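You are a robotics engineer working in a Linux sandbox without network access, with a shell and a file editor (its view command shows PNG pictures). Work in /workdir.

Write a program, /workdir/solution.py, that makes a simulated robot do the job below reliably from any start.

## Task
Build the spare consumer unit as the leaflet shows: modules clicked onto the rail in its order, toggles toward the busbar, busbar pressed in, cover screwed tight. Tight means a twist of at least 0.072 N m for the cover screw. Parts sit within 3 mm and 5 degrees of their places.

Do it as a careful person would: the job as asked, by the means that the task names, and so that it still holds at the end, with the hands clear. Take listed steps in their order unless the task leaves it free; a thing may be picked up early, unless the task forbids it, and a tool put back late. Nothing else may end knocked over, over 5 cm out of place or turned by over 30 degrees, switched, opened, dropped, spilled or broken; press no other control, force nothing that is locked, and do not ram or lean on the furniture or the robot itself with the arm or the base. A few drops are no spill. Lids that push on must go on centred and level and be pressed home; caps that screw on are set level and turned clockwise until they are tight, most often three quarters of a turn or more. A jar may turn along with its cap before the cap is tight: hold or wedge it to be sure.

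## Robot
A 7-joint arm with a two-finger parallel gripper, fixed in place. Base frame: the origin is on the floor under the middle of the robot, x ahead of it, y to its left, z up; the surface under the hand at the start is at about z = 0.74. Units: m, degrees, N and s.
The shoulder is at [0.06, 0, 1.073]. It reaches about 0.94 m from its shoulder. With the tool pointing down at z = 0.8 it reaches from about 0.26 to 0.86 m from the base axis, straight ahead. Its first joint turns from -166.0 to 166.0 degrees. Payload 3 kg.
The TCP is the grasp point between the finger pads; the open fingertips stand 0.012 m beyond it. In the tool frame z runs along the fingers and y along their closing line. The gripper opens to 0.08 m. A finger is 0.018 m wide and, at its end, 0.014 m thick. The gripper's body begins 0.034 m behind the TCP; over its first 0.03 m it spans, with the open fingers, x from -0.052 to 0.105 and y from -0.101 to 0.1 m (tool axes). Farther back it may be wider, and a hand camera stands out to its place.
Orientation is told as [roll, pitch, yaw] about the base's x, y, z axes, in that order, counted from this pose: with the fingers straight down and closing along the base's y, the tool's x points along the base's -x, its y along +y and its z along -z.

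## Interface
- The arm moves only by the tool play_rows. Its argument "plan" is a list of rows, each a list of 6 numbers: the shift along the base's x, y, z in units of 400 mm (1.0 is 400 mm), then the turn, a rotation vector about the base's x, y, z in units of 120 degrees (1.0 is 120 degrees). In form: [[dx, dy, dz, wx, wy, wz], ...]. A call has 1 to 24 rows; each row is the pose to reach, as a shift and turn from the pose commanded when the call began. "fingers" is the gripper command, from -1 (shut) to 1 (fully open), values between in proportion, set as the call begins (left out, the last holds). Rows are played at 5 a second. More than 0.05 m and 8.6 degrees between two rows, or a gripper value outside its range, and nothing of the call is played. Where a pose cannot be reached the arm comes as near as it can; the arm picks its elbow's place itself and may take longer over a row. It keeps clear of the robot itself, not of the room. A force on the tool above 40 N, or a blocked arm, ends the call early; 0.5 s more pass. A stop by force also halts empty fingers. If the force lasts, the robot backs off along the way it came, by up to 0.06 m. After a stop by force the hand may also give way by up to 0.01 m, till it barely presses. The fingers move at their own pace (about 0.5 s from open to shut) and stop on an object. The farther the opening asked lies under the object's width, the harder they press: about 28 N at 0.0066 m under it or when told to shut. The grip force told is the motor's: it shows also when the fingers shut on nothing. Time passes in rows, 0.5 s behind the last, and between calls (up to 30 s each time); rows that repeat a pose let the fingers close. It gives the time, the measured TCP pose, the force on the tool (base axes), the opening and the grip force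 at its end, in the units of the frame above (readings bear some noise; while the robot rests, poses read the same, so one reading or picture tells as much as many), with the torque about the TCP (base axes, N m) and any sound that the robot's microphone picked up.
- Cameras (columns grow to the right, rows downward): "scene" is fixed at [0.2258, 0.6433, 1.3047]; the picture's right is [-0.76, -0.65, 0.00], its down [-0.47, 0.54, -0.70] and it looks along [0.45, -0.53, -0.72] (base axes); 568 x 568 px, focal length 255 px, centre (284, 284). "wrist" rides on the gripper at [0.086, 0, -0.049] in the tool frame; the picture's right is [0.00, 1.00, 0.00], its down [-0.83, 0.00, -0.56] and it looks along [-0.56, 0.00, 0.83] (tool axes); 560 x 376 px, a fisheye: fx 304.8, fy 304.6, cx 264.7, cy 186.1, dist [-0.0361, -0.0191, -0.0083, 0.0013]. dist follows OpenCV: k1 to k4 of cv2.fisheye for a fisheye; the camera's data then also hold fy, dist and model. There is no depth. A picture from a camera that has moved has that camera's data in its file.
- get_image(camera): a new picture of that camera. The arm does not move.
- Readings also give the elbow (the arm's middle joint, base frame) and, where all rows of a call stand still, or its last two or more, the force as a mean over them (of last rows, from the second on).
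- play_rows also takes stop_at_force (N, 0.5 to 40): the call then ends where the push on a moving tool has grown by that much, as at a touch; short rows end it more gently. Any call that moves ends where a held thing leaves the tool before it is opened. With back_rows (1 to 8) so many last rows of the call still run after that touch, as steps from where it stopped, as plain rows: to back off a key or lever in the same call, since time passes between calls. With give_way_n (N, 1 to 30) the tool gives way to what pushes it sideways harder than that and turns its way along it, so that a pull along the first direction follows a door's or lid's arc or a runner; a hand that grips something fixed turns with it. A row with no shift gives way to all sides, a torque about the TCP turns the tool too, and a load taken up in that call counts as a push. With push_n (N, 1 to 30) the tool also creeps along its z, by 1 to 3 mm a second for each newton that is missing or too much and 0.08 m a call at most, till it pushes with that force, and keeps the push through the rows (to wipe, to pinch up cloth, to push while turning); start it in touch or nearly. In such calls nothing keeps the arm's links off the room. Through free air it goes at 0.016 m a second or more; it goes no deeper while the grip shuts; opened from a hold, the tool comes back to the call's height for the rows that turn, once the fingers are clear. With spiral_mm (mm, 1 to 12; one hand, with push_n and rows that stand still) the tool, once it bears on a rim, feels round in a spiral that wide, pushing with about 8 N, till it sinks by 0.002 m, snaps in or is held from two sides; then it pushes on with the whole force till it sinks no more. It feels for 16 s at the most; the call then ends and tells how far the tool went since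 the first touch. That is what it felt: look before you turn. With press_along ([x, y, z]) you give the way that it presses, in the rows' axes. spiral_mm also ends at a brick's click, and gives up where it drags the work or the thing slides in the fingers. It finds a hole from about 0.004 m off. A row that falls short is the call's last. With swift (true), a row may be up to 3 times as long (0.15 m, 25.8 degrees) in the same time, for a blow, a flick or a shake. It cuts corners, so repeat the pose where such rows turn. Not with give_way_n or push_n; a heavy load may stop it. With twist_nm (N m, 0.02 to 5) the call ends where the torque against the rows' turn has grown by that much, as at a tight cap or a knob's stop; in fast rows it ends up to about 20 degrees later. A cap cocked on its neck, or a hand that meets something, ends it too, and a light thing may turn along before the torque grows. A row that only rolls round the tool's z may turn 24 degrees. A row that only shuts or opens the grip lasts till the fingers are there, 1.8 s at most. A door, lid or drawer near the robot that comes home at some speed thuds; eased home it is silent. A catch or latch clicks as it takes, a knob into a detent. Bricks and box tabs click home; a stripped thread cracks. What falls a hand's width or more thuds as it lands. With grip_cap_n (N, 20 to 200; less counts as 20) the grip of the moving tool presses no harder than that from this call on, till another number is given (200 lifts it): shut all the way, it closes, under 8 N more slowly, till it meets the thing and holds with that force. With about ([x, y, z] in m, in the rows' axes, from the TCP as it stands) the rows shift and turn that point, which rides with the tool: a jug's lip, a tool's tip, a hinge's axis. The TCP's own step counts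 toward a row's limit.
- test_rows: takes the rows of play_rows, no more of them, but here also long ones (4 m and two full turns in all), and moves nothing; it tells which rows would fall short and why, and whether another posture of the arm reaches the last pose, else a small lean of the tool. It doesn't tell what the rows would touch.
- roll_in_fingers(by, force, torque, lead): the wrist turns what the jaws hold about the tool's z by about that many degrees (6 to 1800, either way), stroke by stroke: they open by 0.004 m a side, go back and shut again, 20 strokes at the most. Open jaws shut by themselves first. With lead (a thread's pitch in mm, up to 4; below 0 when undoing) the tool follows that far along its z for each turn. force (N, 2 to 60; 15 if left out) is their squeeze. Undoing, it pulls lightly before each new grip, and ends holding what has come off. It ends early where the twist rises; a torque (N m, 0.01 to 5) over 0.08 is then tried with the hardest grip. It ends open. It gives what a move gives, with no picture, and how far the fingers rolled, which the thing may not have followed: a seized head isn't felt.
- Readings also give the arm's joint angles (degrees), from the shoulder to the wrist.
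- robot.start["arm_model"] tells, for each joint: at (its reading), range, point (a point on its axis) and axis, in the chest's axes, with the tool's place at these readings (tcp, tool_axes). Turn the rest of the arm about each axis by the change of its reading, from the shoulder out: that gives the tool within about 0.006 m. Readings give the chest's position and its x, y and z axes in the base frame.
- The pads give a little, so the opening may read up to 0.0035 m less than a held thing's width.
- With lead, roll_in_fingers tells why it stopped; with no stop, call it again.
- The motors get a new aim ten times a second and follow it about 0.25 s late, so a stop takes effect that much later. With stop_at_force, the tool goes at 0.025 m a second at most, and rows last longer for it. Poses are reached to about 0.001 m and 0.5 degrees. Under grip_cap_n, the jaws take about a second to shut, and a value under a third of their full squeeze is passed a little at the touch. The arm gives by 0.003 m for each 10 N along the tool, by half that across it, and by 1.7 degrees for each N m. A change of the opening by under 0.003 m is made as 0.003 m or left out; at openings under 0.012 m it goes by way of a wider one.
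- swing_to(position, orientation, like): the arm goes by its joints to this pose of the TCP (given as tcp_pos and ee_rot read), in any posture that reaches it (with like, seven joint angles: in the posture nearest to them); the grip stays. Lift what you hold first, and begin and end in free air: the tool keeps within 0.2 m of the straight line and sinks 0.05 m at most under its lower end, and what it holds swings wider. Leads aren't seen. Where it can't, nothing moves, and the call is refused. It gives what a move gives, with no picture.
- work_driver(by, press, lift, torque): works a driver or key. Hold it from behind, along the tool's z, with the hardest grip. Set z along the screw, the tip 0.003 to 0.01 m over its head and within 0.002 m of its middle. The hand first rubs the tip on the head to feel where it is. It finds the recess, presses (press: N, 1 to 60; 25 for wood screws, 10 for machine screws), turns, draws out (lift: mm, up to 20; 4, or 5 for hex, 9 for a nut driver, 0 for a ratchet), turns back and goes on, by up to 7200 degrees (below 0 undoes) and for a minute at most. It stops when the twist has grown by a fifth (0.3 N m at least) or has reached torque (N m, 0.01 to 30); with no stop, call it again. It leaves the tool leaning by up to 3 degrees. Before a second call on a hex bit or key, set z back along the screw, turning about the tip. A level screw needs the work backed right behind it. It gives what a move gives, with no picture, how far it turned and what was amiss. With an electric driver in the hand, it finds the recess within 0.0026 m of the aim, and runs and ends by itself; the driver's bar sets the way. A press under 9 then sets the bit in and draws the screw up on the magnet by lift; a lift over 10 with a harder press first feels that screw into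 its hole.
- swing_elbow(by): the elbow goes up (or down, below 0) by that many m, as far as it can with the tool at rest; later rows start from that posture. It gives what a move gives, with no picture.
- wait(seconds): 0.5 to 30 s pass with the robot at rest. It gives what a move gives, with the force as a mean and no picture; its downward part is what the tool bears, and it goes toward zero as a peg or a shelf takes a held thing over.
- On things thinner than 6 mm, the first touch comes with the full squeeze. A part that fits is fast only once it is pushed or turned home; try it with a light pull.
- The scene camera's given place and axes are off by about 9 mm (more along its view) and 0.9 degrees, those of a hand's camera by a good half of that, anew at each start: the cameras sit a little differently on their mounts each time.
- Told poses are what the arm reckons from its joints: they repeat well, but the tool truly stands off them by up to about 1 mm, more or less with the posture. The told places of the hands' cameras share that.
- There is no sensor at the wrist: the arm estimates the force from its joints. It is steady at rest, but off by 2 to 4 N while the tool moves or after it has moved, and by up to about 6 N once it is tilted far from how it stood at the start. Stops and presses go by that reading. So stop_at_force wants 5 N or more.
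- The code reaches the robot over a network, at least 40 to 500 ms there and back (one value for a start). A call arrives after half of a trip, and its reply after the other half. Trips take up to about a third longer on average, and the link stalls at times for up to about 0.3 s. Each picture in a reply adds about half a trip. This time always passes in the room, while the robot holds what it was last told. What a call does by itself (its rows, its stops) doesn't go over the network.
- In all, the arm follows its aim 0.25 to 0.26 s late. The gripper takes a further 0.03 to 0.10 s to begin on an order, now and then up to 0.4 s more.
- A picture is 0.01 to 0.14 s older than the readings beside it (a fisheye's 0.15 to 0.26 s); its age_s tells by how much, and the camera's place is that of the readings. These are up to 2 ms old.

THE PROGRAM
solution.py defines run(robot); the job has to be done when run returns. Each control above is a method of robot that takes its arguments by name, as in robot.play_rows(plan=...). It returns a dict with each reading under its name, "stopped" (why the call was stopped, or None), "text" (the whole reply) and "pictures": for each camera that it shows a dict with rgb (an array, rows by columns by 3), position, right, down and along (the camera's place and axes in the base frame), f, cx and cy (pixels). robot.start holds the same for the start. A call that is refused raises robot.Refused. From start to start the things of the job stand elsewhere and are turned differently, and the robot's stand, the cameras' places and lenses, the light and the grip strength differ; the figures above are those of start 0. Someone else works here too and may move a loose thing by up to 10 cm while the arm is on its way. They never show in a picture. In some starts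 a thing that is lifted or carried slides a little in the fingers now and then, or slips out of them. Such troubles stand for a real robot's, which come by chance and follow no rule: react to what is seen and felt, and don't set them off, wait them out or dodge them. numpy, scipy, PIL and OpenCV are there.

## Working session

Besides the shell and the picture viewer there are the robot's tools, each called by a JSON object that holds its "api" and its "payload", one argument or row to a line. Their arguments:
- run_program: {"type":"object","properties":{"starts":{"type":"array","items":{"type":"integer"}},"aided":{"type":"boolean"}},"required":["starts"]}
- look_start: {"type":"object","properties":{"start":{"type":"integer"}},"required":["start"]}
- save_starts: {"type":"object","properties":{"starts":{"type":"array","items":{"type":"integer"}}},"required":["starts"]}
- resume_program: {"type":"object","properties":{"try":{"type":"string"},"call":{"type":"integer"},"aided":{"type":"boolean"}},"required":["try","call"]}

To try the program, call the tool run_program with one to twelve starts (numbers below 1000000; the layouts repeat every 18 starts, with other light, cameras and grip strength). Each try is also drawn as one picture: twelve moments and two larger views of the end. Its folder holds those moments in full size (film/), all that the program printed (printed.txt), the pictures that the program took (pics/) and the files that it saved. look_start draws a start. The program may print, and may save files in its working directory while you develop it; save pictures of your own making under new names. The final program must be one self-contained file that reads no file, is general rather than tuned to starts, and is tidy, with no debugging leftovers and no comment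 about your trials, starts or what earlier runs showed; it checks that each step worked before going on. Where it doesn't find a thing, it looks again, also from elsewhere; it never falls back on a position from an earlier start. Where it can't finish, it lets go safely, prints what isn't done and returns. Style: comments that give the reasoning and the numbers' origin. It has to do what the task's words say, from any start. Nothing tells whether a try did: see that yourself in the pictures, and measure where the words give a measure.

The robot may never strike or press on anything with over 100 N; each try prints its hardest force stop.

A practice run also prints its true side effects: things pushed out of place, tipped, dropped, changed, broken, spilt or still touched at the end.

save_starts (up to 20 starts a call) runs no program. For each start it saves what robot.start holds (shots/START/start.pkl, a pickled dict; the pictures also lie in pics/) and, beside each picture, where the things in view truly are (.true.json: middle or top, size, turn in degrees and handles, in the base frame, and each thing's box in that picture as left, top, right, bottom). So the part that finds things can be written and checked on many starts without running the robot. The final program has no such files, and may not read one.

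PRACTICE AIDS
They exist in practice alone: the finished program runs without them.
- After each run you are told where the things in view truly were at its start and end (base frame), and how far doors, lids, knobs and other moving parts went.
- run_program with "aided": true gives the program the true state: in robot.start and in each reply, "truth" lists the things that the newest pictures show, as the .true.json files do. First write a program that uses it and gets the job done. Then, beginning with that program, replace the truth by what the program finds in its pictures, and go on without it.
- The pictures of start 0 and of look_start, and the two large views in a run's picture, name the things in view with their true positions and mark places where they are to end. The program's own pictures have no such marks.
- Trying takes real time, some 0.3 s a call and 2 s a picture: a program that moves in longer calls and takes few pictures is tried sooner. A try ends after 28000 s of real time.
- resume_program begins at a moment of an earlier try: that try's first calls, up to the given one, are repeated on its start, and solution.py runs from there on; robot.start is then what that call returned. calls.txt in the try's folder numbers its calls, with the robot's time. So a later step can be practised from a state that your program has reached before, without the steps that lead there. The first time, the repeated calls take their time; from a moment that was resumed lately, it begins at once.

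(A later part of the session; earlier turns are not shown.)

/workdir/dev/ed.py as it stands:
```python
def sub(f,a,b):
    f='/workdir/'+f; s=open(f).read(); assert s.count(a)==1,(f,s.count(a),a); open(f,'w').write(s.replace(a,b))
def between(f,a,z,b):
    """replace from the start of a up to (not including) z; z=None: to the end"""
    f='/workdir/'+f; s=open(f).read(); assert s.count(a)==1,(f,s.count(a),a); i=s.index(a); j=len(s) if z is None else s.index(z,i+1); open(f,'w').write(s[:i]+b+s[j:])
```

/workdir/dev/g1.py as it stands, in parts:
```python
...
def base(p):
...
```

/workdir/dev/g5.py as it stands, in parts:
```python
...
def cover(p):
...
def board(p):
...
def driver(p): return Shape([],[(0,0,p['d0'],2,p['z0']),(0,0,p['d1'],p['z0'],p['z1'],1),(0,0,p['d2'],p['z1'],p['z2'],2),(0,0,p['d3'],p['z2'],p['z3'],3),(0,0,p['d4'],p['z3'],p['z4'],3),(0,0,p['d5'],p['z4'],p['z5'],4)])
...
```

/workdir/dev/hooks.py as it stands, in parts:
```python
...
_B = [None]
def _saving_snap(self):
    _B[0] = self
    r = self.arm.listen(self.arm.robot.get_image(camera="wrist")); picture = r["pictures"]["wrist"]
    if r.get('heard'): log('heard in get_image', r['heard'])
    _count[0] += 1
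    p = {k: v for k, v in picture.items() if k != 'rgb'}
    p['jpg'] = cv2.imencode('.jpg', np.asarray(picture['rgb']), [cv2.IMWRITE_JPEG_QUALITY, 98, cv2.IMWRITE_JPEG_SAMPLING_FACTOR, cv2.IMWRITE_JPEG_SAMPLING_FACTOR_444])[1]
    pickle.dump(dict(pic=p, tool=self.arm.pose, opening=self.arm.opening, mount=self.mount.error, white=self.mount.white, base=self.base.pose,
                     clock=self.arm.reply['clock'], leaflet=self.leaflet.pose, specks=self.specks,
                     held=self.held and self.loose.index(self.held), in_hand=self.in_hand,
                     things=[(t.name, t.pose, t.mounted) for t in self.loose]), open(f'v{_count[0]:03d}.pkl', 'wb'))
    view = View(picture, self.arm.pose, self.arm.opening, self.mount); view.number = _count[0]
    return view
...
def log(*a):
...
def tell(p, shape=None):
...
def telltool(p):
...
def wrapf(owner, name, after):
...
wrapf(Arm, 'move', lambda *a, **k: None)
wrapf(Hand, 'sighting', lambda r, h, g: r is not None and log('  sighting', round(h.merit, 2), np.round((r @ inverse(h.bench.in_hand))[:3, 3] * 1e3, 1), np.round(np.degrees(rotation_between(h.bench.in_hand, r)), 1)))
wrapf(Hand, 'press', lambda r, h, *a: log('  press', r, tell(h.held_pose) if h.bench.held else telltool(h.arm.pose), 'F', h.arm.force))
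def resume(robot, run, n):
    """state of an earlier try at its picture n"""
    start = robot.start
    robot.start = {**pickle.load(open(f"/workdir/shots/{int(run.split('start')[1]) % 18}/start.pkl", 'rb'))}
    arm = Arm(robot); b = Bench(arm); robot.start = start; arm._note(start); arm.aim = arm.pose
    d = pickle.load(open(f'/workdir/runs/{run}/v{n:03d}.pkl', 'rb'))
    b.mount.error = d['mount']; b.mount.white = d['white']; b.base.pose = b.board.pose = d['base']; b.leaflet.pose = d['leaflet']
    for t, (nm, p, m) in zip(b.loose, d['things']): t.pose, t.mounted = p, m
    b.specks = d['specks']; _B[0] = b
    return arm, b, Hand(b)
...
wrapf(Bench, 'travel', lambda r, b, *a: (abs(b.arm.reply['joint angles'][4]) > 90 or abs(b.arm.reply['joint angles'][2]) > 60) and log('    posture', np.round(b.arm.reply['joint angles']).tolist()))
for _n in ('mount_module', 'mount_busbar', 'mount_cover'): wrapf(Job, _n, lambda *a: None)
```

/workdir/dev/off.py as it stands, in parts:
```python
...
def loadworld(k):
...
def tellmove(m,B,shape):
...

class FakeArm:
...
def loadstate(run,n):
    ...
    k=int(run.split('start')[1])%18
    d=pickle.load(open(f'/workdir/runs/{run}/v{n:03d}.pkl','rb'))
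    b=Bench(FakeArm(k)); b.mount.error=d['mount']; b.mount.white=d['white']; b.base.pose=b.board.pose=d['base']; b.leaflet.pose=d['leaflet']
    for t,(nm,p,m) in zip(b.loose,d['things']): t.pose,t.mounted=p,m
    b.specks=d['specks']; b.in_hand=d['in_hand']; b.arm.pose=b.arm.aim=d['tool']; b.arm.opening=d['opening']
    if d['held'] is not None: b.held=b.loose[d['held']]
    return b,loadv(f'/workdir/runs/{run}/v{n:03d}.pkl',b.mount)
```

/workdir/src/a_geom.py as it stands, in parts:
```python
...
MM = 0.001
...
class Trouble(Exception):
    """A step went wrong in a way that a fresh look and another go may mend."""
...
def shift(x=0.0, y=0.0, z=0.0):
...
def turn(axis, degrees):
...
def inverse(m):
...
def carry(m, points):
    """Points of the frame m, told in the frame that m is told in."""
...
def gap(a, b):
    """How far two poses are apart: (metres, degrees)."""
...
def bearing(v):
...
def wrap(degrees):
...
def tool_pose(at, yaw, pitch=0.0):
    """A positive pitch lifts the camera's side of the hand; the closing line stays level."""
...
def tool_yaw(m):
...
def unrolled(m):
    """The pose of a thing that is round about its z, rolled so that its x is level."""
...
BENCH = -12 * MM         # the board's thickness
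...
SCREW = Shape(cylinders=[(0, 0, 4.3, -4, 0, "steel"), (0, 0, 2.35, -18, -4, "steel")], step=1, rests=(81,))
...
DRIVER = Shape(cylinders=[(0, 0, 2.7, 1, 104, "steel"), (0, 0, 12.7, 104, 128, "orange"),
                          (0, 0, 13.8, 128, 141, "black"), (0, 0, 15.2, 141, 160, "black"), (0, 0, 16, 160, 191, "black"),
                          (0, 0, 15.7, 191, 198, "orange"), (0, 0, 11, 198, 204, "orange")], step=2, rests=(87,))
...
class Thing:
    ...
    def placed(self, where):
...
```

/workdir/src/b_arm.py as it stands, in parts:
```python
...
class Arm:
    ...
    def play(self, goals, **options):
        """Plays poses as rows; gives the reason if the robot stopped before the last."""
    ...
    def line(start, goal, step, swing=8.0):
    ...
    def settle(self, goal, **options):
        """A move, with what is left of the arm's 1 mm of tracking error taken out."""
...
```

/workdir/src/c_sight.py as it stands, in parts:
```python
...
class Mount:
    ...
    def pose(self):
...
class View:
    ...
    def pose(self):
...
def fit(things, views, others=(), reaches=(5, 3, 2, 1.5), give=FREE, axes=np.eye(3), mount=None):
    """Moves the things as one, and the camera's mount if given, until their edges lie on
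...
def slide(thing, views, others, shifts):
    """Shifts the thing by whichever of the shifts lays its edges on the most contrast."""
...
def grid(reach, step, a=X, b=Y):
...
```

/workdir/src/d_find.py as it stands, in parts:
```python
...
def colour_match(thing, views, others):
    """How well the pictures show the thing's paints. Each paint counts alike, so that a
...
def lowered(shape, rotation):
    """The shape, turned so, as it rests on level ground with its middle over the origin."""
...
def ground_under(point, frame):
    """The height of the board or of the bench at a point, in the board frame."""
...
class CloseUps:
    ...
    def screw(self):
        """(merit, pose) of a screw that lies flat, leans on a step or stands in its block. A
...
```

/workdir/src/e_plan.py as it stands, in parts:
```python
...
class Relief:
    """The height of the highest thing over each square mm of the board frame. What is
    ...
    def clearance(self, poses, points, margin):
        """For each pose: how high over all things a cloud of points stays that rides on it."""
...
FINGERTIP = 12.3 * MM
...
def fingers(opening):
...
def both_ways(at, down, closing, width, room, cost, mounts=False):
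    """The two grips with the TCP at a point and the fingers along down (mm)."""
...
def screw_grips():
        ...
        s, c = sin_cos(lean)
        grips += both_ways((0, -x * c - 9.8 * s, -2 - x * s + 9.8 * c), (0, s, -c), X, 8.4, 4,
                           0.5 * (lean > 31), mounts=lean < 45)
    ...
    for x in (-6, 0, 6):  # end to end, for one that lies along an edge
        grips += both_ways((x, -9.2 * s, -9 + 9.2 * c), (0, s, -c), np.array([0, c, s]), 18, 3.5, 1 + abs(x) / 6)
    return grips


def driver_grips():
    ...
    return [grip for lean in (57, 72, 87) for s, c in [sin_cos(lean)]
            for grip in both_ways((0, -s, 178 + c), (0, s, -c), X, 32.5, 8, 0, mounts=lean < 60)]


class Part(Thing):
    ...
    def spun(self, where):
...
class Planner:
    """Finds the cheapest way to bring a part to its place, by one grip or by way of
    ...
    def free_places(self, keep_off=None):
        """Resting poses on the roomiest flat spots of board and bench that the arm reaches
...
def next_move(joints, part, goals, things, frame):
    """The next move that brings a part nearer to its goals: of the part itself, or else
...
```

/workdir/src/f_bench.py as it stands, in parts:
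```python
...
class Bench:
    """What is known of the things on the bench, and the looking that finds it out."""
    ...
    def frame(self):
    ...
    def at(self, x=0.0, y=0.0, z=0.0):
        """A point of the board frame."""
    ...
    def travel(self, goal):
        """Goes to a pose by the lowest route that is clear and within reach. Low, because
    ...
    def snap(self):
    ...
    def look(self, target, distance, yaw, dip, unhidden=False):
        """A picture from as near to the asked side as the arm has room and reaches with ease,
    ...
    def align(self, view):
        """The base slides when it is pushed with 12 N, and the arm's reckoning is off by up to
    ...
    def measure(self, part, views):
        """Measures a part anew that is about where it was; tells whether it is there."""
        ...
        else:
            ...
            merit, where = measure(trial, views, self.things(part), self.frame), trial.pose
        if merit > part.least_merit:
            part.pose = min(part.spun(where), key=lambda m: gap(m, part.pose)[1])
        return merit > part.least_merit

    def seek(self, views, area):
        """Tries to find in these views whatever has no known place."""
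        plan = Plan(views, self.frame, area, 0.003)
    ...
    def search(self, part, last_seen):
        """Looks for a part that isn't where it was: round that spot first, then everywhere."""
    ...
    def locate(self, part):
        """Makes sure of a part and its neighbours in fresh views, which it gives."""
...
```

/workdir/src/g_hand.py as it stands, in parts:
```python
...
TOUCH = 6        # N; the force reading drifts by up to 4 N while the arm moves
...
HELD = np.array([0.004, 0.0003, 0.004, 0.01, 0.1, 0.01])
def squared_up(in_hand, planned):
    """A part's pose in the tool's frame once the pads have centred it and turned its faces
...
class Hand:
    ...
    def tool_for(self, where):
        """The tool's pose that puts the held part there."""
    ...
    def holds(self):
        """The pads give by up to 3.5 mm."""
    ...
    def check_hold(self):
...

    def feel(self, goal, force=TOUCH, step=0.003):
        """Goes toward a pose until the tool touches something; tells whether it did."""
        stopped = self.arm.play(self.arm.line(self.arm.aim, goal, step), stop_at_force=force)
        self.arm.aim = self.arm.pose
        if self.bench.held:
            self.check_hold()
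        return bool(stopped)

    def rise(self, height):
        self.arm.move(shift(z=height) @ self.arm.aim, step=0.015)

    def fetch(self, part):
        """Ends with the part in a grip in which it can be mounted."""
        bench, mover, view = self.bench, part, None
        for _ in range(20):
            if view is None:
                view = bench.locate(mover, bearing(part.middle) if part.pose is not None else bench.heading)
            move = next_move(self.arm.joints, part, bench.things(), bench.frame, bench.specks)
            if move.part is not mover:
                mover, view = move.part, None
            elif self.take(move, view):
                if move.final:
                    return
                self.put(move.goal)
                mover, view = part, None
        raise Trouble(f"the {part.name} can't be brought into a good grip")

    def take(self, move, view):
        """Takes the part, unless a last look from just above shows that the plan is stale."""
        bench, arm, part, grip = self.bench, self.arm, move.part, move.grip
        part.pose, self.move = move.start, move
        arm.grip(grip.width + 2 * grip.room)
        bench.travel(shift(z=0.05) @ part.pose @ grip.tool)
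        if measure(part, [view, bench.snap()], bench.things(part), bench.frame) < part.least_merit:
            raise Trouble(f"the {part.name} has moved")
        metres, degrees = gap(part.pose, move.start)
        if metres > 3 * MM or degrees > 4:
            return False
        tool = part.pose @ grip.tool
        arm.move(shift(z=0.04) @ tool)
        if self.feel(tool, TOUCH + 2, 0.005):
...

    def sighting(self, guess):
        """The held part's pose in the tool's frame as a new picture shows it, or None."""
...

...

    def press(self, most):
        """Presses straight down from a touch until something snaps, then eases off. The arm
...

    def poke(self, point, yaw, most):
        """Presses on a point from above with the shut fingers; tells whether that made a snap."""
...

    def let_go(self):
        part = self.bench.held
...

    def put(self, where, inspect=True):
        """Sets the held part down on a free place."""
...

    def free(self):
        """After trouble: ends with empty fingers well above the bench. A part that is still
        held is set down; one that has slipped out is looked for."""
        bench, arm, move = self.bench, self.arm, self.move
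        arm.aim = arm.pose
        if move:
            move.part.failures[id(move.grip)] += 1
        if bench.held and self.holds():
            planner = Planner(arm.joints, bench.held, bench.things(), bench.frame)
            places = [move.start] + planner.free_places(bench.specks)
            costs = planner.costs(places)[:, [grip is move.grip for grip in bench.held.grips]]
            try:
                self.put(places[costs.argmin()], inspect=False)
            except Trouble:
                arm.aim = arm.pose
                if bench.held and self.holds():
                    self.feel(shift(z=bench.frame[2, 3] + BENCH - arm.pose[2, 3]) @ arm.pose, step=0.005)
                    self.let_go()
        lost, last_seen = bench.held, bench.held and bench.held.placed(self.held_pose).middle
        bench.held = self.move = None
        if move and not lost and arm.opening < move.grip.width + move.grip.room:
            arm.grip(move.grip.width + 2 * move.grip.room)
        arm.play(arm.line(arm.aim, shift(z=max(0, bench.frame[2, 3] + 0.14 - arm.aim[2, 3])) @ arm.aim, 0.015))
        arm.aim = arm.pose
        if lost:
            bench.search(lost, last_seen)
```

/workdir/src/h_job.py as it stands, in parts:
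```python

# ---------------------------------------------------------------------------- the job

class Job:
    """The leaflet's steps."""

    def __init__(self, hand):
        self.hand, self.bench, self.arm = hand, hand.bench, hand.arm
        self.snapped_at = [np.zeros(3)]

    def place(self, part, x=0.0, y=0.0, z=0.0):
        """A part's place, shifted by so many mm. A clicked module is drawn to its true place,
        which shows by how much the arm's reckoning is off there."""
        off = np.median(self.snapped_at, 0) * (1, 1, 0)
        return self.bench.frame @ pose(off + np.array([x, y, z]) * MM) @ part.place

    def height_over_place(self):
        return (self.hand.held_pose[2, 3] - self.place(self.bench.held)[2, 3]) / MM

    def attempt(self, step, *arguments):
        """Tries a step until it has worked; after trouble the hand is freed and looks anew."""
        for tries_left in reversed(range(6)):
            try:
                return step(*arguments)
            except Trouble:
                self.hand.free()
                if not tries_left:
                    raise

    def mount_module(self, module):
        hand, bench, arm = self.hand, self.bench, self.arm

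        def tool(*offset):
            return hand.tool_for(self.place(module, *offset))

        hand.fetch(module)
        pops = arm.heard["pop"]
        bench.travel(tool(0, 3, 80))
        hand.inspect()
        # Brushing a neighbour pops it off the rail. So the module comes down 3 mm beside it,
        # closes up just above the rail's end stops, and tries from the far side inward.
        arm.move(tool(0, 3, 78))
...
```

```bash
cd /workdir; export OMP_NUM_THREADS=1; PYTHONPATH=dev python3 - <<'E'
from ed import *
sub('src/f_bench.py','''                if merit > part.least_merit:
                    part.pose = where

    def review''','''                if merit > part.least_merit:
                    # The cover is to go on the way round that it lies.
                    backward = part is self.cover and where[:3, 0] @ self.frame[:3, 0] < 0
                    part.pose = where @ turn(Z, 180 * backward)

    def review''')
between('src/g_hand.py','    def feel(self','    def sighting(self','''    def feel(self, goal, force=TOUCH, step=0.003):
        """Goes toward a pose until the tool touches something; tells whether it did. The force
        reading may stop it in free air, so a stop counts only if 2 mm more won't move it."""
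        arm, touched = self.arm, False
        way = unit(goal[:3, 3] - arm.aim[:3, 3])
        for _ in range(6):
            stopped = arm.play(arm.line(arm.aim, goal, step), stop_at_force=force)
            arm.aim = here = arm.pose
            if stopped:
                arm.play([pose(2 * MM * way) @ here] * 2)
                touched = (arm.pose - here)[:3, 3] @ way < 0.8 * MM
                arm.play([arm.pose])
            if self.bench.held:
                self.check_hold()
            if touched or not stopped or (goal - arm.pose)[:3, 3] @ way < 0:
                break
        return touched

    def rise(self, height):
        self.arm.move(shift(z=height) @ self.arm.aim, step=0.015)

    def fetch(self, part, park=False):
        """Ends with the part in a grip in which it can be mounted, or with park, leaves it on
        a free place instead."""
        bench, mover, views = self.bench, part, None
        for _ in range(20):
            views = views or bench.locate(mover)
            anchor = bench.frame if part is bench.driver else bench.base.pose
            goals = [] if park else part.spun(anchor @ part.place)
            move = next_move(self.arm.joints, part, goals, bench.things(), bench.frame)
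            if move.part is not mover:
                mover, views = move.part, None
            elif self.take(move, views):
                if move.final:
                    part.place = inverse(anchor) @ move.goal
                    return
                self.put(move.goal)
                if park and mover is part:
                    return
                mover, views = part, None
        raise Trouble(f"the {part.name} can't be brought into a good grip")

    def take(self, move, views):
        """Takes the part, unless a last look from just above shows that the plan is stale."""
        bench, arm, part, grip = self.bench, self.arm, move.part, move.grip
        part.pose, self.move = move.start, move
        arm.grip(grip.width + 2 * grip.room)
        try:
            bench.travel(shift(z=0.05) @ part.pose @ grip.tool)
        except NoWay:
            part.failures[id(grip)] += 3
            return False
        if not bench.measure(part, views + [bench.snap()]):
            raise Trouble(f"the {part.name} has moved")
        metres, degrees = gap(part.pose, move.start)
        if metres > 3 * MM or degrees > (10 if part.shape is SCREW else 4):
            return False
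        self.lower_to(part, grip)
        arm.grip(0)
        if not self.holds():
            raise Trouble(f"the fingers missed the {part.name}")
        bench.held, bench.in_hand = part, squared_up(inverse(arm.pose) @ part.pose, inverse(grip.tool))
        if not part.shape.round:
            self.seen = self.sighting(bench.in_hand)
            if self.seen is None:
                self.let_go()
                raise Trouble(f"the {part.name} isn't in the fingers as planned")
        self.rise(0.03)
        self.check_hold()
        return True

    def lower_to(self, part, grip):
        """Brings the open fingers down round a part. The pictures tell heights only to 1.5 mm,
        so fingers that are to come nearer to the ground than that feel for it."""
        bench, arm, tool = self.bench, self.arm, part.pose @ grip.tool
        spare = Relief(bench.things(part), bench.frame).clearance(tool, fingers(arm.opening), 0)[0]
        arm.move(shift(z=0.035) @ tool)
        if self.feel(shift(z=-0.004 * (spare < 1.5 * MM)) @ tool, TOUCH + 1, 0.005):
            higher = arm.pose[2, 3] + min(spare, MM) - tool[2, 3]
            if higher > 3 * MM:
                raise Trouble(f"the fingers met something on their way to the {part.name}")
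            if spare < 1.5 * MM:
                part.pose = shift(z=higher) @ part.pose
            tool = shift(z=higher) @ tool
        arm.settle(tool)

''')
between('src/g_hand.py','    def sighting(self','    def press(self','''    def sighting(self, guess, view=None):
        """The held part's pose in the tool's frame as a picture shows it, or None."""
        bench = self.bench
        view, others, tool = view or bench.snap(), bench.things(), self.arm.pose
        fits = []
        for tilt in (0, 0, -6, 6, -14, 14, -25, 25):
            trial = bench.held.placed(tool @ turn(Y, tilt) @ guess)
            if fits:  # it isn't where it was
                slide(trial, [view], others, grid(0.012, 0.001, tool[:3, 0], tool[:3, 2]))
            share = fit([trial], [view], others, (8, 6, 4, 3, 2, 2), HELD, tool[:3, :3])
            fits.append((share, inverse(tool) @ trial.pose))
            if fits[0][0] > 0.5:
                break
        merit, seen = max(fits, key=lambda f: f[0])
        self.merit = merit
        return seen if merit > 0.3 else None

    def inspect(self):
        """Looks whether the part has slid in the fingers, and gives the view. From so near, a fit
        is off by up to 2 mm along the line of sight, but by the same each time: its change counts."""
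        bench = self.bench
        self.check_hold()
        view = bench.snap()
        if bench.held.shape.round:
            return view
        seen = self.sighting(self.seen, view)
        if seen is None:
            raise Trouble(f"it is unclear how the {bench.held.name} sits in the fingers")
        corners = np.array(list(itertools.product(*zip(bench.held.shape.low, bench.held.shape.high))))
        self.slid = np.linalg.norm(carry(seen, corners) - carry(self.seen, corners), axis=1).mean()
        if self.slid > 1.5 * MM:
            bench.in_hand, self.seen = seen @ inverse(self.seen) @ bench.in_hand, seen
        return view

''')
between('src/g_hand.py','    def poke(self','    def let_go(self','''    def touch(self, point, yaw):
        """Feels for a point from above with the shut fingers; gives how much higher it is."""
        tool = tool_pose(point + FINGERTIP * Z, yaw)
        self.arm.grip(0)
        self.bench.travel(shift(z=0.015) @ tool)
        self.feel(shift(z=-0.008) @ tool, step=0.002)
        return self.arm.pose[2, 3] - tool[2, 3]

    def poke(self, point, yaw, most):
        """Presses on a point from above with the shut fingers."""
        if self.touch(point, yaw) > -5 * MM:
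            self.press(most)
        self.rise(0.02)

''')
between('src/g_hand.py','    def free(self',None,'''    def free(self):
        """After trouble: ends with empty fingers well above the bench. A part that is still
        held is set down; one that has slipped out is looked for."""
        bench, arm, move = self.bench, self.arm, self.move
        arm.play([arm.pose] * 2)
        arm.aim = arm.pose
        if move:
            move.part.failures[id(move.grip)] += 1
        if bench.held and self.holds():
            planner = Planner(arm.joints, bench.held, bench.things(), bench.frame)
            places = [move.start] + planner.free_places()
            costs = planner.costs(places)[:, [grip is move.grip for grip in bench.held.grips]]
            try:
                self.put(places[costs.argmin()], inspect=False)
            except Trouble:
                arm.aim = arm.pose
                if bench.held and self.holds():
                    self.feel(shift(z=bench.frame[2, 3] + BENCH - arm.pose[2, 3]) @ arm.pose, step=0.005)
                    self.let_go()
        lost, last_seen = bench.held, bench.held and bench.held.placed(self.held_pose).middle
        bench.held = self.move = None
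        if arm.opening > 2 * MM and arm.reply["finger_force"] > 5:  # they have shut on something unplanned
            arm.grip(arm.opening + 0.008)
        if bench.frame is not None:
            arm.play(arm.line(arm.aim, shift(z=max(0, bench.frame[2, 3] + 0.14 - arm.aim[2, 3])) @ arm.aim, 0.015))
            arm.aim = arm.pose
        if lost:
            bench.search(lost, last_seen)
''')
open('src/h_job.py','w').write('''

# ---------------------------------------------------------------------------- the job

def spots(reach_x, reach_y, step):
    """Offsets that fill an ellipse, from its middle outward."""
    offsets = grid(max(reach_x, reach_y), step)[:, :2]
    sizes = np.hypot(*(offsets / (reach_x, reach_y)).T)
    return offsets[np.argsort(sizes, kind="stable")[:np.sum(sizes <= 1)]]


class Job:
    """The leaflet's steps."""

    def __init__(self, hand):
        self.hand, self.bench, self.arm = hand, hand.bench, hand.arm
        self.miscount = 0

    def tool(self, x=0.0, y=0.0, z=0.0):
        """The tool's pose that holds the part so many mm off its place."""
        return self.hand.tool_for(self.bench.base.pose @ pose(np.array([x, y, z]) * MM) @ self.bench.held.place)

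    def height(self):
        """How many mm over its place the held part is."""
        return (self.arm.pose[2, 3] - self.tool()[2, 3]) / MM

    def hover(self, *offset):
        """Carries the part over its place, and looks how it sits and where the unit is."""
        self.bench.travel(self.tool(*offset))
        self.bench.align(self.hand.inspect())

    def leave(self):
        """Lets go of a part that is in its place."""
        part = self.bench.held
        self.hand.let_go()
        part.pose, part.mounted = self.bench.base.pose @ part.place, True

    def attempt(self, step, *arguments):
        """Tries a step until it has worked; after trouble the hand is freed and looks anew."""
        for tries_left in reversed(range(6)):
            try:
                return step(*arguments)
            except Trouble:
                self.hand.free()
                if not tries_left:
                    raise

    def rescue(self, screw):
        """A screw that lies where the finished unit would keep the hand out is moved first."""
        bench = self.bench
        if screw.pose is not None:
            unit = [part.placed(bench.base.pose @ part.place) for part in (*bench.modules, bench.cover)]
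            planner = Planner(self.arm.joints, screw, unit + [bench.base, bench.board, bench.leaflet], bench.frame)
            if planner.costs(screw.spun(screw.pose)).min() > 4:
                self.hand.fetch(screw, park=True)

    def mount_module(self, module):
        hand, bench, arm = self.hand, self.bench, self.arm
        hand.fetch(module)
        # Brushing a neighbour pops it off the rail. So where there is room the module comes down
        # 3 mm beside it, closes up just above the rail's end stops, and tries from the far side inward.
        later = bench.modules[bench.modules.index(module) + 1:]
        beside, first = (3, 0.4) if not later else (0, 0) if later[0].mounted else (3, 1)
        self.hover(0, beside, 80)
        arm.move(self.tool(0, beside, 78))
        if hand.feel(self.tool(0, beside, 14), step=0.005):
            raise Trouble(f"the {module.name} met something on its way to the rail")
        for x, y in ((0, 0), (0, -0.6), (-1, 0), (1, 0), (0, -1.2), (0, 0.8), (-1, -0.8), (1, -0.8), (-2, 0), (2, 0)):
            arm.settle(self.tool(x + 0.5, first + y, 13))
            hand.feel(self.tool(x + 0.5, first + y, -3), step=0.002)
            if self.height() < 3.5 and hand.press(30):
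                return self.leave()
        raise Trouble(f"the {module.name} doesn't click onto the rail")

    def check_catches(self):
        """Counts by ear whether all that has clicked still holds. A module that has popped off
        is pressed on again; one that has left its place counts as loose again."""
        bench = self.bench

        def mounted():
            return [part for part in (*bench.modules, bench.busbar) if part.mounted]

        def missing():
            return len(mounted()) - self.arm.catches - self.miscount

        if missing() > 0 and not bench.busbar.mounted:
            views = [bench.look(bench.base.middle, 0.24, bench.heading + yaw, 62) for yaw in (-30, 40)]
            bench.align(views[-1])
            for module in mounted():
                trial = module.placed(module.pose)
                merit = fit([trial], views, bench.things(module), (6, 4, 3, 2, 1.5))
                metres, degrees = gap(trial.pose, module.pose)
                if metres > 3.5 * MM or degrees > 5 or merit * colour_match(trial, views, bench.things(module)) < 0.15:
                    module.pose, module.mounted = trial.pose, False
        for module in reversed(bench.modules):
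            if module.mounted and missing() > 0:
                # Clear of the toggle; the shut fingers are 18 mm wide along the rail.
                self.hand.poke(carry(module.pose, (0.009, 0, 0.068)), bench.heading + 90, 24)
        self.miscount += missing()

    def mount_busbar(self):
        hand, bench, arm, busbar = self.hand, self.bench, self.arm, self.bench.busbar
        hand.fetch(busbar)
        self.hover(0, 0, 42)
        if hand.feel(self.tool(0, 0, 13), step=0.004):
            raise Trouble("the busbar met something on its way to the modules")
        # The prongs have 0.7 mm to spare in the modules' slot, and are 8.8 mm long.
        for x in (0, -0.8, 0.8, -1.6, 1.6, -2.4, 2.4, -3.2, 3.2):
            arm.settle(self.tool(x, 0, 12))
            hand.feel(self.tool(x, 0, -2), step=0.002)
            if self.height() < 6:
                break
        else:
            raise Trouble("the busbar's prongs don't find their slot")
        snaps = arm.heard["snap"]
        self.leave()
        hand.poke(carry(busbar.pose, (0, 0, 0.0258)), bench.heading, 35)
        if arm.heard["snap"] == snaps:
            busbar.mounted = False
            raise Trouble("the busbar doesn't snap in")

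    def mount_cover(self):
        hand, bench, arm = self.hand, self.bench, self.arm
        # The cover in the hand will hide the base.
        bench.align(bench.look(bench.base.middle, 0.25, bench.heading + 45, 75))
        hand.fetch(bench.cover)
        bench.travel(self.tool(0, 0, 58))
        hand.inspect()
        arm.move(self.tool(0, 0, 56))
        hand.feel(self.tool(0, 0, 10), step=0.004)
        for x, y in spots(2, 2, 0.7):
            arm.settle(self.tool(x, y, max(9, self.height() + 2)))
            hand.feel(self.tool(x, y, -4), step=0.002)
            if self.height() < 3:
                hand.press(15)
                return self.leave()
        raise Trouble("the cover doesn't go on")

    def set_screw(self, screw):
        """Stands a screw in its hole. Held by a corner of the fingers it would be turned aside
        if it were dragged, so it pecks for the hole, which leaves it 0.5 mm."""
        hand, bench, arm = self.hand, self.bench, self.arm
        hand.fetch(screw)
        self.hover(0, 0, 50)
        arm.move(self.tool(7, 0, 13), step=0.02)
        hand.feel(self.tool(7, 0, 0), step=0.002)
        level = self.height()  # with its tip on the cover: 5 as planned
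        if not 2.5 < level < 9:
            raise Trouble("the screw doesn't sit in the fingers as planned")
        # The pads centre it, so it is the less sure along them.
        along = bearing(np.cross(self.tool()[:3, 1] @ bench.base.pose[:3, :3], Z))
        for spot in spots(3.6, 1.5, 0.7):
            x, y, _ = carry(turn(Z, along), (*spot, 0))
            over, down = (self.tool(x, y, level + z) for z in (2.5, -1.6))
            arm.play([shift(z=over[2, 3] - arm.aim[2, 3]) @ arm.aim] * 2 + [over] * 3 + [down] * 2)
            hand.check_hold()
            if self.height() < level - 0.9:
                break
        else:
            raise Trouble("the screw doesn't find its hole")
        hand.feel(self.tool(x, y, level - 9), step=0.002)
        if self.height() > level - 2.5:
            raise Trouble("the screw sticks in the mouth of its hole")
        hand.rise(0.5 * MM)
        self.leave()
        # It drops on until its thread meets the post's, with the head's top 8.5 mm over the cover.
        screw.pose = shift(z=-0.0045) @ screw.pose
        higher = hand.touch(screw.pose[:3, 3], bench.heading + 90 * np.sign(-screw.place[1, 3]))
        hand.rise(0.02)
        if abs(higher) > 2.5 * MM:
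            screw.mounted = False
            raise Trouble("the screw doesn't stand in its hole")
''')
sub('dev/hooks.py',"leaflet=self.leaflet.pose, specks=self.specks,","leaflet=self.leaflet.pose, board=self.board.pose,")
sub('dev/hooks.py',"self.loose.index(self.held)","(self.loose + self.screws).index(self.held)")
sub('dev/hooks.py',"for t in self.loose]), open","for t in self.loose + self.screws]), open")
sub('dev/hooks.py',"b.base.pose = b.board.pose = d['base']; b.leaflet","b.base.pose = d['base']; b.board.pose = d.get('board', d['base']); b.leaflet")
sub('dev/hooks.py',"zip(b.loose, d['things'])","zip(b.loose + b.screws, d['things'])")
sub('dev/hooks.py',"b.specks = d['specks']; _B[0] = b","_B[0] = b")
sub('dev/hooks.py',"lambda r, h, g: r is not None and log('  sighting'","lambda r, h, *g: r is not None and log('  sighting'")
sub('dev/hooks.py',"for _n in ('mount_module', 'mount_busbar', 'mount_cover'): wrapf(Job, _n, lambda *a: None)","""for _n in ('mount_module', 'mount_busbar', 'mount_cover', 'set_screw'): wrapf(Job, _n, lambda r, j, *a, n=_n: log('DONE', n, *[t.name for t in a], 'catches', j.arm.catches))
for _n in ('rescue', 'check_catches'): wrapf(Job, _n, lambda *a: None)
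wrapf(CloseUps, 'screw', lambda r, c: log('  screw', len(c.views), round(r[0], 2), tell(r[1], SCREW)))
wrapf(Bench, 'align', lambda r, b, v: log('  align', tell(b.base.pose)))
wrapf(Hand, 'touch', lambda r, *a: log('  touch', round(r * 1e3, 1)))
wrapf(Hand, 'lower_to', lambda r, h, p, g: log('  lowered', tell(p.pose, p.shape), telltool(h.arm.pose)))
_height = Job.height
def _h(j):
    r = _height(j)
    if j.bench.held.shape is SCREW: log('    tip', (carry(inverse(j.bench.base.pose) @ j.hand.held_pose, (0, 0, -.018)) * 1e3).round(1), j.arm.force, j.arm.opening)
    return r
Job.height = _h""")
sub('dev/off.py',"b.base.pose=b.board.pose=d['base']; b.leaflet","b.base.pose=d['base']; b.board.pose=d.get('board',d['base']); b.leaflet")
sub('dev/off.py',"zip(b.loose,d['things'])","zip(b.loose+b.screws,d['things'])")
sub('dev/off.py',"b.specks=d['specks']; ","")
sub('dev/off.py',"b.held=b.loose[d['held']]","b.held=(b.loose+b.screws)[d['held']]")
E
cat > dev/p4.py <<'E'
from off import *
SC={0:[(-103.8,-37.6,79),(-152,-323,-6)],2:[(-165,-301,-78),(105,-78,90),(105,-78,-90)],3:[(-115,-57,-160),(-162,-327,-40)],5:[(-140,145,-172)],6:[(-181,-285,94)],16:[(-214,-307,7),(-214,-307,90),(-204,-307,90)],17:[(-96,-72,y) for y in (0,90,180,270)]}
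for k,L in SC.items():
    views,things,B=loadworld(k); b=Bench(FakeArm(k)); b.base.pose=b.board.pose=B
    b.leaflet.pose=[t for t in things if t.name=='leaflet'][0].pose; b.driver.pose=unrolled([t for t in things if t.name=='driver'][0].pose)
    for p in (*b.modules,b.cover): p.pose=B@p.place; p.mounted=True
    for i,(x,y,yaw) in enumerate(L):
        s=b.screws[i%2]; b.screws[1-i%2].pose=None; t=time.time()
        s.pose=B@shift(x*MM,y*MM,float(ground_under(b.at(x*MM,y*MM),B)))@turn(Z,yaw+90)@lowered(SCREW,SCREW.rests[0])
        c=Planner(b.arm.joints,s,b.things(s),B).costs(s.spun(s.pose)).min()
        try: m=next_move(b.arm.joints,s,s.spun(B@s.place),b.things(),B); print(k,f'take {c:.1f}',m.part.name,tellmove(m,B,m.part.shape),round(m.cost,1),round(time.time()-t,1))
        except Trouble as e: print(k,x,y,yaw,e,round(time.time()-t,1))
    d=b.driver
    m=next_move(b.arm.joints,d,d.spun(B@d.place),b.things(),B); print('   driver',tellmove(m,B,DRIVER),round(m.cost,1))
E
./o p4.py
```

```text
0 -103.8 -37.6 79 there is no way to take the cover screw 0.3
0 -152 -323 -6 there is no way to take the cover screw 0.7
   driver (-115.6,-294.1,14.5) up[-0.0, -1.0, 0.05] yaw-0 tool yaw 90 pitch 30 -> (-169.8,-69.7,61.8) up[0.0, -0.84, 0.54] yaw-0 tool yaw 90 pitch -0 w32 FINAL 1.4
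2 take 0.5 cover screw (-165.0,-301.0,3.7) up[0.0, -0.99, 0.16] yaw-168 tool yaw -78 pitch 50 -> (0.0,113.0,76.0) up[0.0, -0.0, 1.0] yaw135 tool yaw -135 pitch -31 w8 FINAL 2.8 0.3
2 105 -78 90 there is no way to take the cover screw 0.3
2 105 -78 -90 there is no way to take the cover screw 0.3
   driver (-115.7,-294.2,14.5) up[-0.0, -1.0, 0.05] yaw-1 tool yaw 89 pitch 30 -> (-169.8,-69.7,61.8) up[0.0, -0.84, 0.54] yaw0 tool yaw 90 pitch -0 w32 FINAL 2.4
3 -115 -57 -160 there is no way to take the cover screw 0.8
3 -162 -327 -40 there is no way to take the cover screw 0.7
   driver (-115.3,-295.4,11.1) up[-0.0, -1.0, 0.06] yaw-0 tool yaw 90 pitch 30 -> (-169.8,-69.7,61.8) up[-0.0, -0.84, 0.54] yaw-0 tool yaw 90 pitch -0 w32 FINAL 2.4
5 take 0.5 cover screw (-140.0,145.0,3.7) up[0.0, -0.99, 0.16] yaw98 tool yaw -172 pitch 50 -> (-0.0,113.0,76.0) up[-0.0, 0.0, 1.0] yaw135 tool yaw -135 pitch -31 w8 FINAL 4.3 0.5
   driver (-115.5,-294.4,14.5) up[-0.0, -1.0, 0.05] yaw-0 tool yaw 90 pitch 30 -> (-169.8,-69.7,61.8) up[0.0, -0.84, 0.54] yaw0 tool yaw 90 pitch 0 w32 FINAL 1.4
6 -181 -285 94 there is no way to take the cover screw 0.9
   driver (-116.0,-294.4,14.5) up[-0.0, -1.0, 0.05] yaw-0 tool yaw 90 pitch 30 -> (-169.8,-69.7,61.8) up[-0.0, -0.84, 0.54] yaw0 tool yaw 90 pitch 0 w32 FINAL 1.4
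16 -214 -307 7 there is no way to take the cover screw 0.9
16 -214 -307 90 there is no way to take the cover screw 0.7
16 -204 -307 90 there is no way to take the cover screw 0.8
   driver (-114.4,-295.0,10.3) up[-0.0, -1.0, 0.07] yaw0 tool yaw 90 pitch 29 -> (-169.8,-69.7,61.8) up[-0.0, -0.84, 0.54] yaw-0 tool yaw 90 pitch 0 w32 FINAL 1.3
17 -96 -72 0 there is no way to take the cover screw 0.3
17 -96 -72 90 there is no way to take the cover screw 0.3
17 take 1.8 cover screw (-96.0,-72.0,3.7) up[0.0, -0.99, 0.16] yaw90 tool yaw -180 pitch 50 -> (0.0,113.0,76.0) up[0.0, 0.0, 1.0] yaw-135 tool yaw -45 pitch -31 w8 FINAL 5.8 0.5
17 -96 -72 270 there is no way to take the cover screw 0.3
   driver (-115.4,-295.4,11.6) up[-0.0, -1.0, 0.05] yaw-0 tool yaw 90 pitch 30 -> (-169.8,-69.7,61.8) up[-0.0, -0.84, 0.54] yaw-0 tool yaw 90 pitch 0 w32 FINAL 2.4
```

```bash
cd /workdir; export OMP_NUM_THREADS=1; PYTHONPATH=dev python3 - <<'E'
from ed import *
sub('src/e_plan.py','both_ways((0, -x * c - 9.8 * s, -2 - x * s + 9.8 * c), (0, s, -c), X, 8.4, 4,','both_ways((0, x * c + 9.8 * s, -2 - x * s + 9.8 * c), (0, -s, -c), X, 8.4, 4,')
sub('src/e_plan.py','both_ways((x, -9.2 * s, -9 + 9.2 * c), (0, s, -c), np.array([0, c, s]), 18','both_ways((x, 9.2 * s, -9 + 9.2 * c), (0, -s, -c), np.array([0, c, -s]), 18')
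sub('src/e_plan.py','both_ways((0, -s, 178 + c), (0, s, -c), X, 32.5','both_ways((0, s, 178 + c), (0, -s, -c), X, 32.5')
E
./o p4.py | grep -v driver | cut -c1-230; cat > dev/p5.py <<'E'
from off import *
for k in (0,3,6,16,17):
    views,things,B=loadworld(k); b=Bench(FakeArm(k)); b.base.pose=b.board.pose=B
    b.leaflet.pose=[t for t in things if t.name=='leaflet'][0].pose
    for p in (*b.modules,b.cover): p.pose=B@p.place; p.mounted=True
    for s in b.screws:
        P=s.spun(B@s.place); c=Planner(b.arm.joints,s,b.things(s),B).costs(P)
        print(k,s.place[1,3],sorted((round(wrap(tool_yaw(inverse(B)@P[i]@g.tool))),round(np.degrees(np.arcsin((P[i]@g.tool)[2,0]))),round(float(c[i,j]),1)) for i in range(24) for j,g in enumerate(s.grips) if j>1 and g.mounts and np.isfinite(c[i,j])))
E
./o p5.py | cut -c1-500
```

```text
0 -103.8 -37.6 79 there is no way to take the cover screw 0.3
0 take 0.5 cover screw (-152.0,-323.0,3.7) up[0.0, 0.99, 0.16] yaw84 tool yaw -6 pitch -0 -> (40.0,-300.0,3.7) up[0.0, 0.99, 0.16] yaw90 tool yaw 0 pitch 0 w8  5.8 1.8
2 take 0.5 cover screw (-165.0,-301.0,3.7) up[0.0, 0.99, 0.16] yaw12 tool yaw -78 pitch 50 -> (0.0,113.0,76.0) up[-0.0, 0.0, 1.0] yaw-45 tool yaw -135 pitch -31 w8 FINAL 2.8 0.3
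2 105 -78 90 there is no way to take the cover screw 0.3
2 105 -78 -90 there is no way to take the cover screw 0.3
3 take 5.6 cover screw (-115.0,-57.0,3.7) up[0.0, 0.99, 0.16] yaw-70 tool yaw -160 pitch 25 -> (40.0,-300.0,3.7) up[-0.0, 0.99, 0.16] yaw90 tool yaw 0 pitch 25 w8  11.5 1.7
3 take 0.5 cover screw (-162.0,-327.0,3.7) up[-0.0, 0.99, 0.16] yaw50 tool yaw -40 pitch 0 -> (40.0,-300.0,3.7) up[-0.0, 0.99, 0.16] yaw90 tool yaw 0 pitch -0 w8  5.9 1.7
5 take 0.5 cover screw (-140.0,145.0,3.7) up[0.0, 0.99, 0.16] yaw-82 tool yaw -172 pitch 50 -> (-0.0,113.0,76.0) up[0.0, -0.0, 1.0] yaw-45 tool yaw -135 pitch -31 w8 FINAL 4.3 1.7
6 take 0.5 cover screw (-181.0,-285.0,3.7) up[0.0, 0.99, 0.16] yaw-176 tool yaw 94 pitch 0 -> (10.0,-360.0,3.7) up[0.0, 0.99, 0.16] yaw-180 tool yaw 90 pitch -0 w8  7.1 1.7
16 take 2.1 cover screw (-214.0,-307.0,-8.3) up[0.0, 0.99, 0.16] yaw97 tool yaw 7 pitch 0 -> (-150.0,-490.0,-8.3) up[-0.0, 0.99, 0.16] yaw-30 tool yaw -120 pitch 0 w8  8.5 1.7
16 take 1.6 cover screw (-214.0,-307.0,-8.3) up[0.0, 0.99, 0.16] yaw180 tool yaw 0 pitch 0 -> (-150.0,-490.0,-8.3) up[-0.0, 0.99, 0.16] yaw-60 tool yaw 120 pitch -0 w18  8.4 1.7
16 take 3.5 cover screw (-204.0,-307.0,-8.3) up[0.0, 0.99, 0.16] yaw180 tool yaw 0 pitch 0 -> (-150.0,-490.0,-8.3) up[-0.0, 0.99, 0.16] yaw-60 tool yaw 120 pitch -0 w18  11.4 1.8
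17 -96 -72 0 there is no way to take the cover screw 0.3
17 -96 -72 90 there is no way to take the cover screw 0.3
17 take 1.8 cover screw (-96.0,-72.0,3.7) up[0.0, 0.99, 0.16] yaw-90 tool yaw -180 pitch 50 -> (0.0,113.0,76.0) up[-0.0, -0.0, 1.0] yaw45 tool yaw -45 pitch -31 w8 FINAL 5.8 1.8
17 -96 -72 270 there is no way to take the cover screw 0.3
0 0.113 [(-180, -41, 1.2), (-180, -41, 2.2), (-180, -31, 0.4), (-180, -31, 0.4), (-180, 31, 0.4), (-180, 31, 0.4), (-180, 41, 1.3), (-180, 41, 1.5), (-165, -41, 4.2), (-165, -31, 0.4), (-165, -31, 0.4), (-165, 31, 0.4), (-165, 31, 0.4), (-165, 41, 4.1), (-165, 41, 4.1), (-150, -31, 0.4), (-150, -31, 0.4), (-150, 31, 0.4), (-150, 31, 0.4), (-150, 41, 3.1), (-150, 41, 4.5), (-135, -31, 0.4), (-135, -31, 0.4), (-135, -31, 0.4), (-135, 31, 3.3), (-135, 31, 3.3), (-135, 41, 2.6), (-135, 41, 3.9), (-1
0 -0.113 [(-180, -41, 1.2), (-180, -41, 2.2), (-180, -31, 0.4), (-180, -31, 0.4), (-180, 31, 3.3), (-180, 41, 4.1), (-165, -41, 3.2), (-165, -41, 3.2), (-165, -31, 1.4), (-165, -31, 1.4), (-120, 31, 0.4), (-120, 31, 0.4), (-120, 31, 0.4), (-120, 41, 2.3), (-120, 41, 2.3), (-105, 31, 0.4), (-105, 31, 0.4), (-105, 31, 0.4), (-105, 41, 1.2), (-105, 41, 1.2), (-90, -31, 4.3), (-90, -31, 4.3), (-90, 31, 0.4), (-90, 31, 0.4), (-90, 31, 0.4), (-90, 41, 1.2), (-90, 41, 1.2), (-75, 31, 0.4), (-75, 31, 0.
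3 0.113 [(-180, -41, 1.2), (-180, -41, 2.2), (-180, -31, 0.4), (-180, -31, 0.4), (-180, 31, 0.4), (-180, 31, 0.4), (-180, 41, 4.0), (-180, 41, 4.1), (-165, -41, 1.2), (-165, -41, 2.2), (-165, -31, 0.4), (-165, -31, 0.4), (-165, 31, 0.4), (-165, 31, 0.4), (-165, 41, 4.1), (-165, 41, 4.1), (-150, -41, 1.2), (-150, -41, 1.2), (-150, -31, 0.4), (-150, -31, 0.4), (-150, 31, 0.4), (-150, 31, 0.4), (-150, 41, 4.1), (-150, 41, 5.1), (-135, -41, 1.2), (-135, -41, 1.2), (-135, -31, 0.4), (-135, -31, 0.4),
3 -0.113 [(-180, -41, 1.2), (-180, -41, 2.2), (-180, -31, 0.4), (-180, -31, 0.4), (-180, 31, 0.7), (-180, 41, 4.1), (-165, -41, 3.2), (-165, -41, 3.2), (-165, -31, 1.4), (-165, -31, 1.4), (-120, 31, 0.4), (-120, 31, 0.4), (-120, 31, 0.4), (-120, 41, 2.2), (-120, 41, 2.2), (-105, 31, 0.4), (-105, 31, 0.4), (-105, 31, 0.4), (-105, 41, 1.2), (-105, 41, 1.2), (-90, -31, 4.3), (-90, -31, 4.3), (-90, 31, 0.4), (-90, 31, 0.4), (-90, 31, 0.4), (-90, 41, 1.2), (-90, 41, 1.2), (-75, 31, 0.4), (-75, 31, 0.
6 0.113 [(-180, 31, 0.4), (-180, 31, 0.4), (-180, 41, 4.1), (-180, 41, 4.1), (-165, -41, 1.2), (-165, -41, 2.2), (-165, -31, 0.4), (-165, -31, 0.4), (-165, 31, 0.4), (-165, 31, 0.4), (-165, 41, 3.9), (-165, 41, 4.1), (-150, -41, 1.2), (-150, -41, 1.2), (-150, -31, 0.4), (-150, -31, 0.4), (-150, 31, 0.4), (-150, 31, 0.4), (-150, 41, 4.1), (-150, 41, 5.1), (-135, -41, 1.6), (-135, -41, 1.6), (-135, -31, 0.7), (-135, -31, 0.7), (-135, -31, 0.7), (-135, 31, 3.3), (-135, 31, 3.3), (-135, 41, 4.1), (-
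6 -0.113 [(-180, 31, 0.6), (-180, 41, 4.1), (-165, -41, 3.2), (-165, -41, 3.2), (-165, -31, 1.4), (-165, -31, 1.4), (-165, 31, 1.5), (-165, 41, 5.1), (-120, 31, 0.4), (-120, 31, 0.4), (-120, 31, 0.4), (-120, 41, 2.2), (-120, 41, 2.2), (-105, 31, 0.4), (-105, 31, 0.4), (-105, 31, 0.4), (-105, 41, 1.2), (-105, 41, 1.2), (-90, -31, 4.3), (-90, -31, 4.3), (-90, 31, 0.4), (-90, 31, 0.4), (-90, 31, 0.4), (-90, 41, 1.2), (-90, 41, 1.2), (-75, 31, 0.4), (-75, 31, 0.4), (-75, 31, 0.4), (-75, 41, 1.2), (-
16 0.113 [(-180, -41, 1.2), (-180, -41, 2.2), (-180, -31, 0.4), (-180, -31, 0.4), (-180, 31, 0.4), (-180, 31, 0.4), (-180, 41, 3.9), (-180, 41, 4.1), (-165, -41, 1.3), (-165, -41, 2.2), (-165, -31, 0.4), (-165, -31, 0.4), (-165, 31, 0.4), (-165, 31, 0.4), (-165, 41, 4.1), (-165, 41, 4.1), (-150, -41, 1.3), (-150, -41, 2.0), (-150, -31, 0.4), (-150, -31, 0.4), (-150, 31, 0.4), (-150, 31, 0.4), (-150, 41, 4.0), (-150, 41, 5.1), (-135, -41, 1.4), (-135, -41, 1.4), (-135, -31, 0.5), (-135, -31, 0.5)
16 -0.113 [(-180, -41, 1.2), (-180, -41, 2.2), (-180, -31, 0.4), (-180, -31, 0.4), (-180, 31, 0.6), (-180, 41, 4.1), (-165, -41, 3.2), (-165, -41, 3.2), (-165, -31, 1.4), (-165, -31, 1.4), (-120, 31, 0.4), (-120, 31, 0.4), (-120, 31, 0.4), (-120, 41, 2.2), (-120, 41, 2.2), (-105, 31, 0.4), (-105, 31, 0.4), (-105, 31, 0.4), (-105, 41, 1.2), (-105, 41, 1.2), (-90, -31, 4.3), (-90, -31, 4.3), (-90, 31, 0.4), (-90, 31, 0.4), (-90, 31, 0.4), (-90, 41, 1.2), (-90, 41, 1.2), (-75, 31, 0.4), (-75, 31, 0
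17 0.113 [(-180, 31, 0.4), (-180, 31, 0.4), (-180, 41, 1.2), (-180, 41, 1.3), (-165, 31, 3.3), (-165, 31, 3.3), (-165, 41, 1.3), (-165, 41, 1.3), (-150, 31, 3.3), (-150, 31, 3.3), (-150, 41, 4.1), (-150, 41, 5.1), (-135, 31, 3.3), (-135, 31, 3.3), (-135, 41, 4.1), (-135, 41, 5.1), (-120, 31, 0.4), (-120, 31, 0.4), (-120, 41, 1.2), (-120, 41, 2.2), (-105, -41, 4.1), (-105, -41, 4.1), (-105, -31, 3.3), (-105, -31, 3.3), (-105, -31, 3.3), (-105, 31, 0.4), (-105, 31, 0.4), (-105, 41, 1.2), (-105, 41
17 -0.113 [(-180, 31, 3.3), (-180, 41, 4.1), (-120, 31, 0.4), (-120, 31, 0.4), (-120, 31, 0.4), (-120, 41, 2.2), (-120, 41, 2.2), (-105, 31, 0.4), (-105, 31, 0.4), (-105, 31, 0.4), (-105, 41, 1.2), (-105, 41, 1.2), (-90, -31, 4.3), (-90, -31, 4.3), (-90, 31, 0.4), (-90, 31, 0.4), (-90, 31, 0.4), (-90, 41, 1.2), (-90, 41, 1.2), (-75, 31, 0.4), (-75, 31, 0.4), (-75, 31, 0.4), (-75, 41, 1.2), (-75, 41, 1.5), (-60, 31, 0.7), (-60, 31, 1.5), (-60, 31, 3.3), (-30, -31, 0.4), (-30, -31, 0.4), (-15, -41
```

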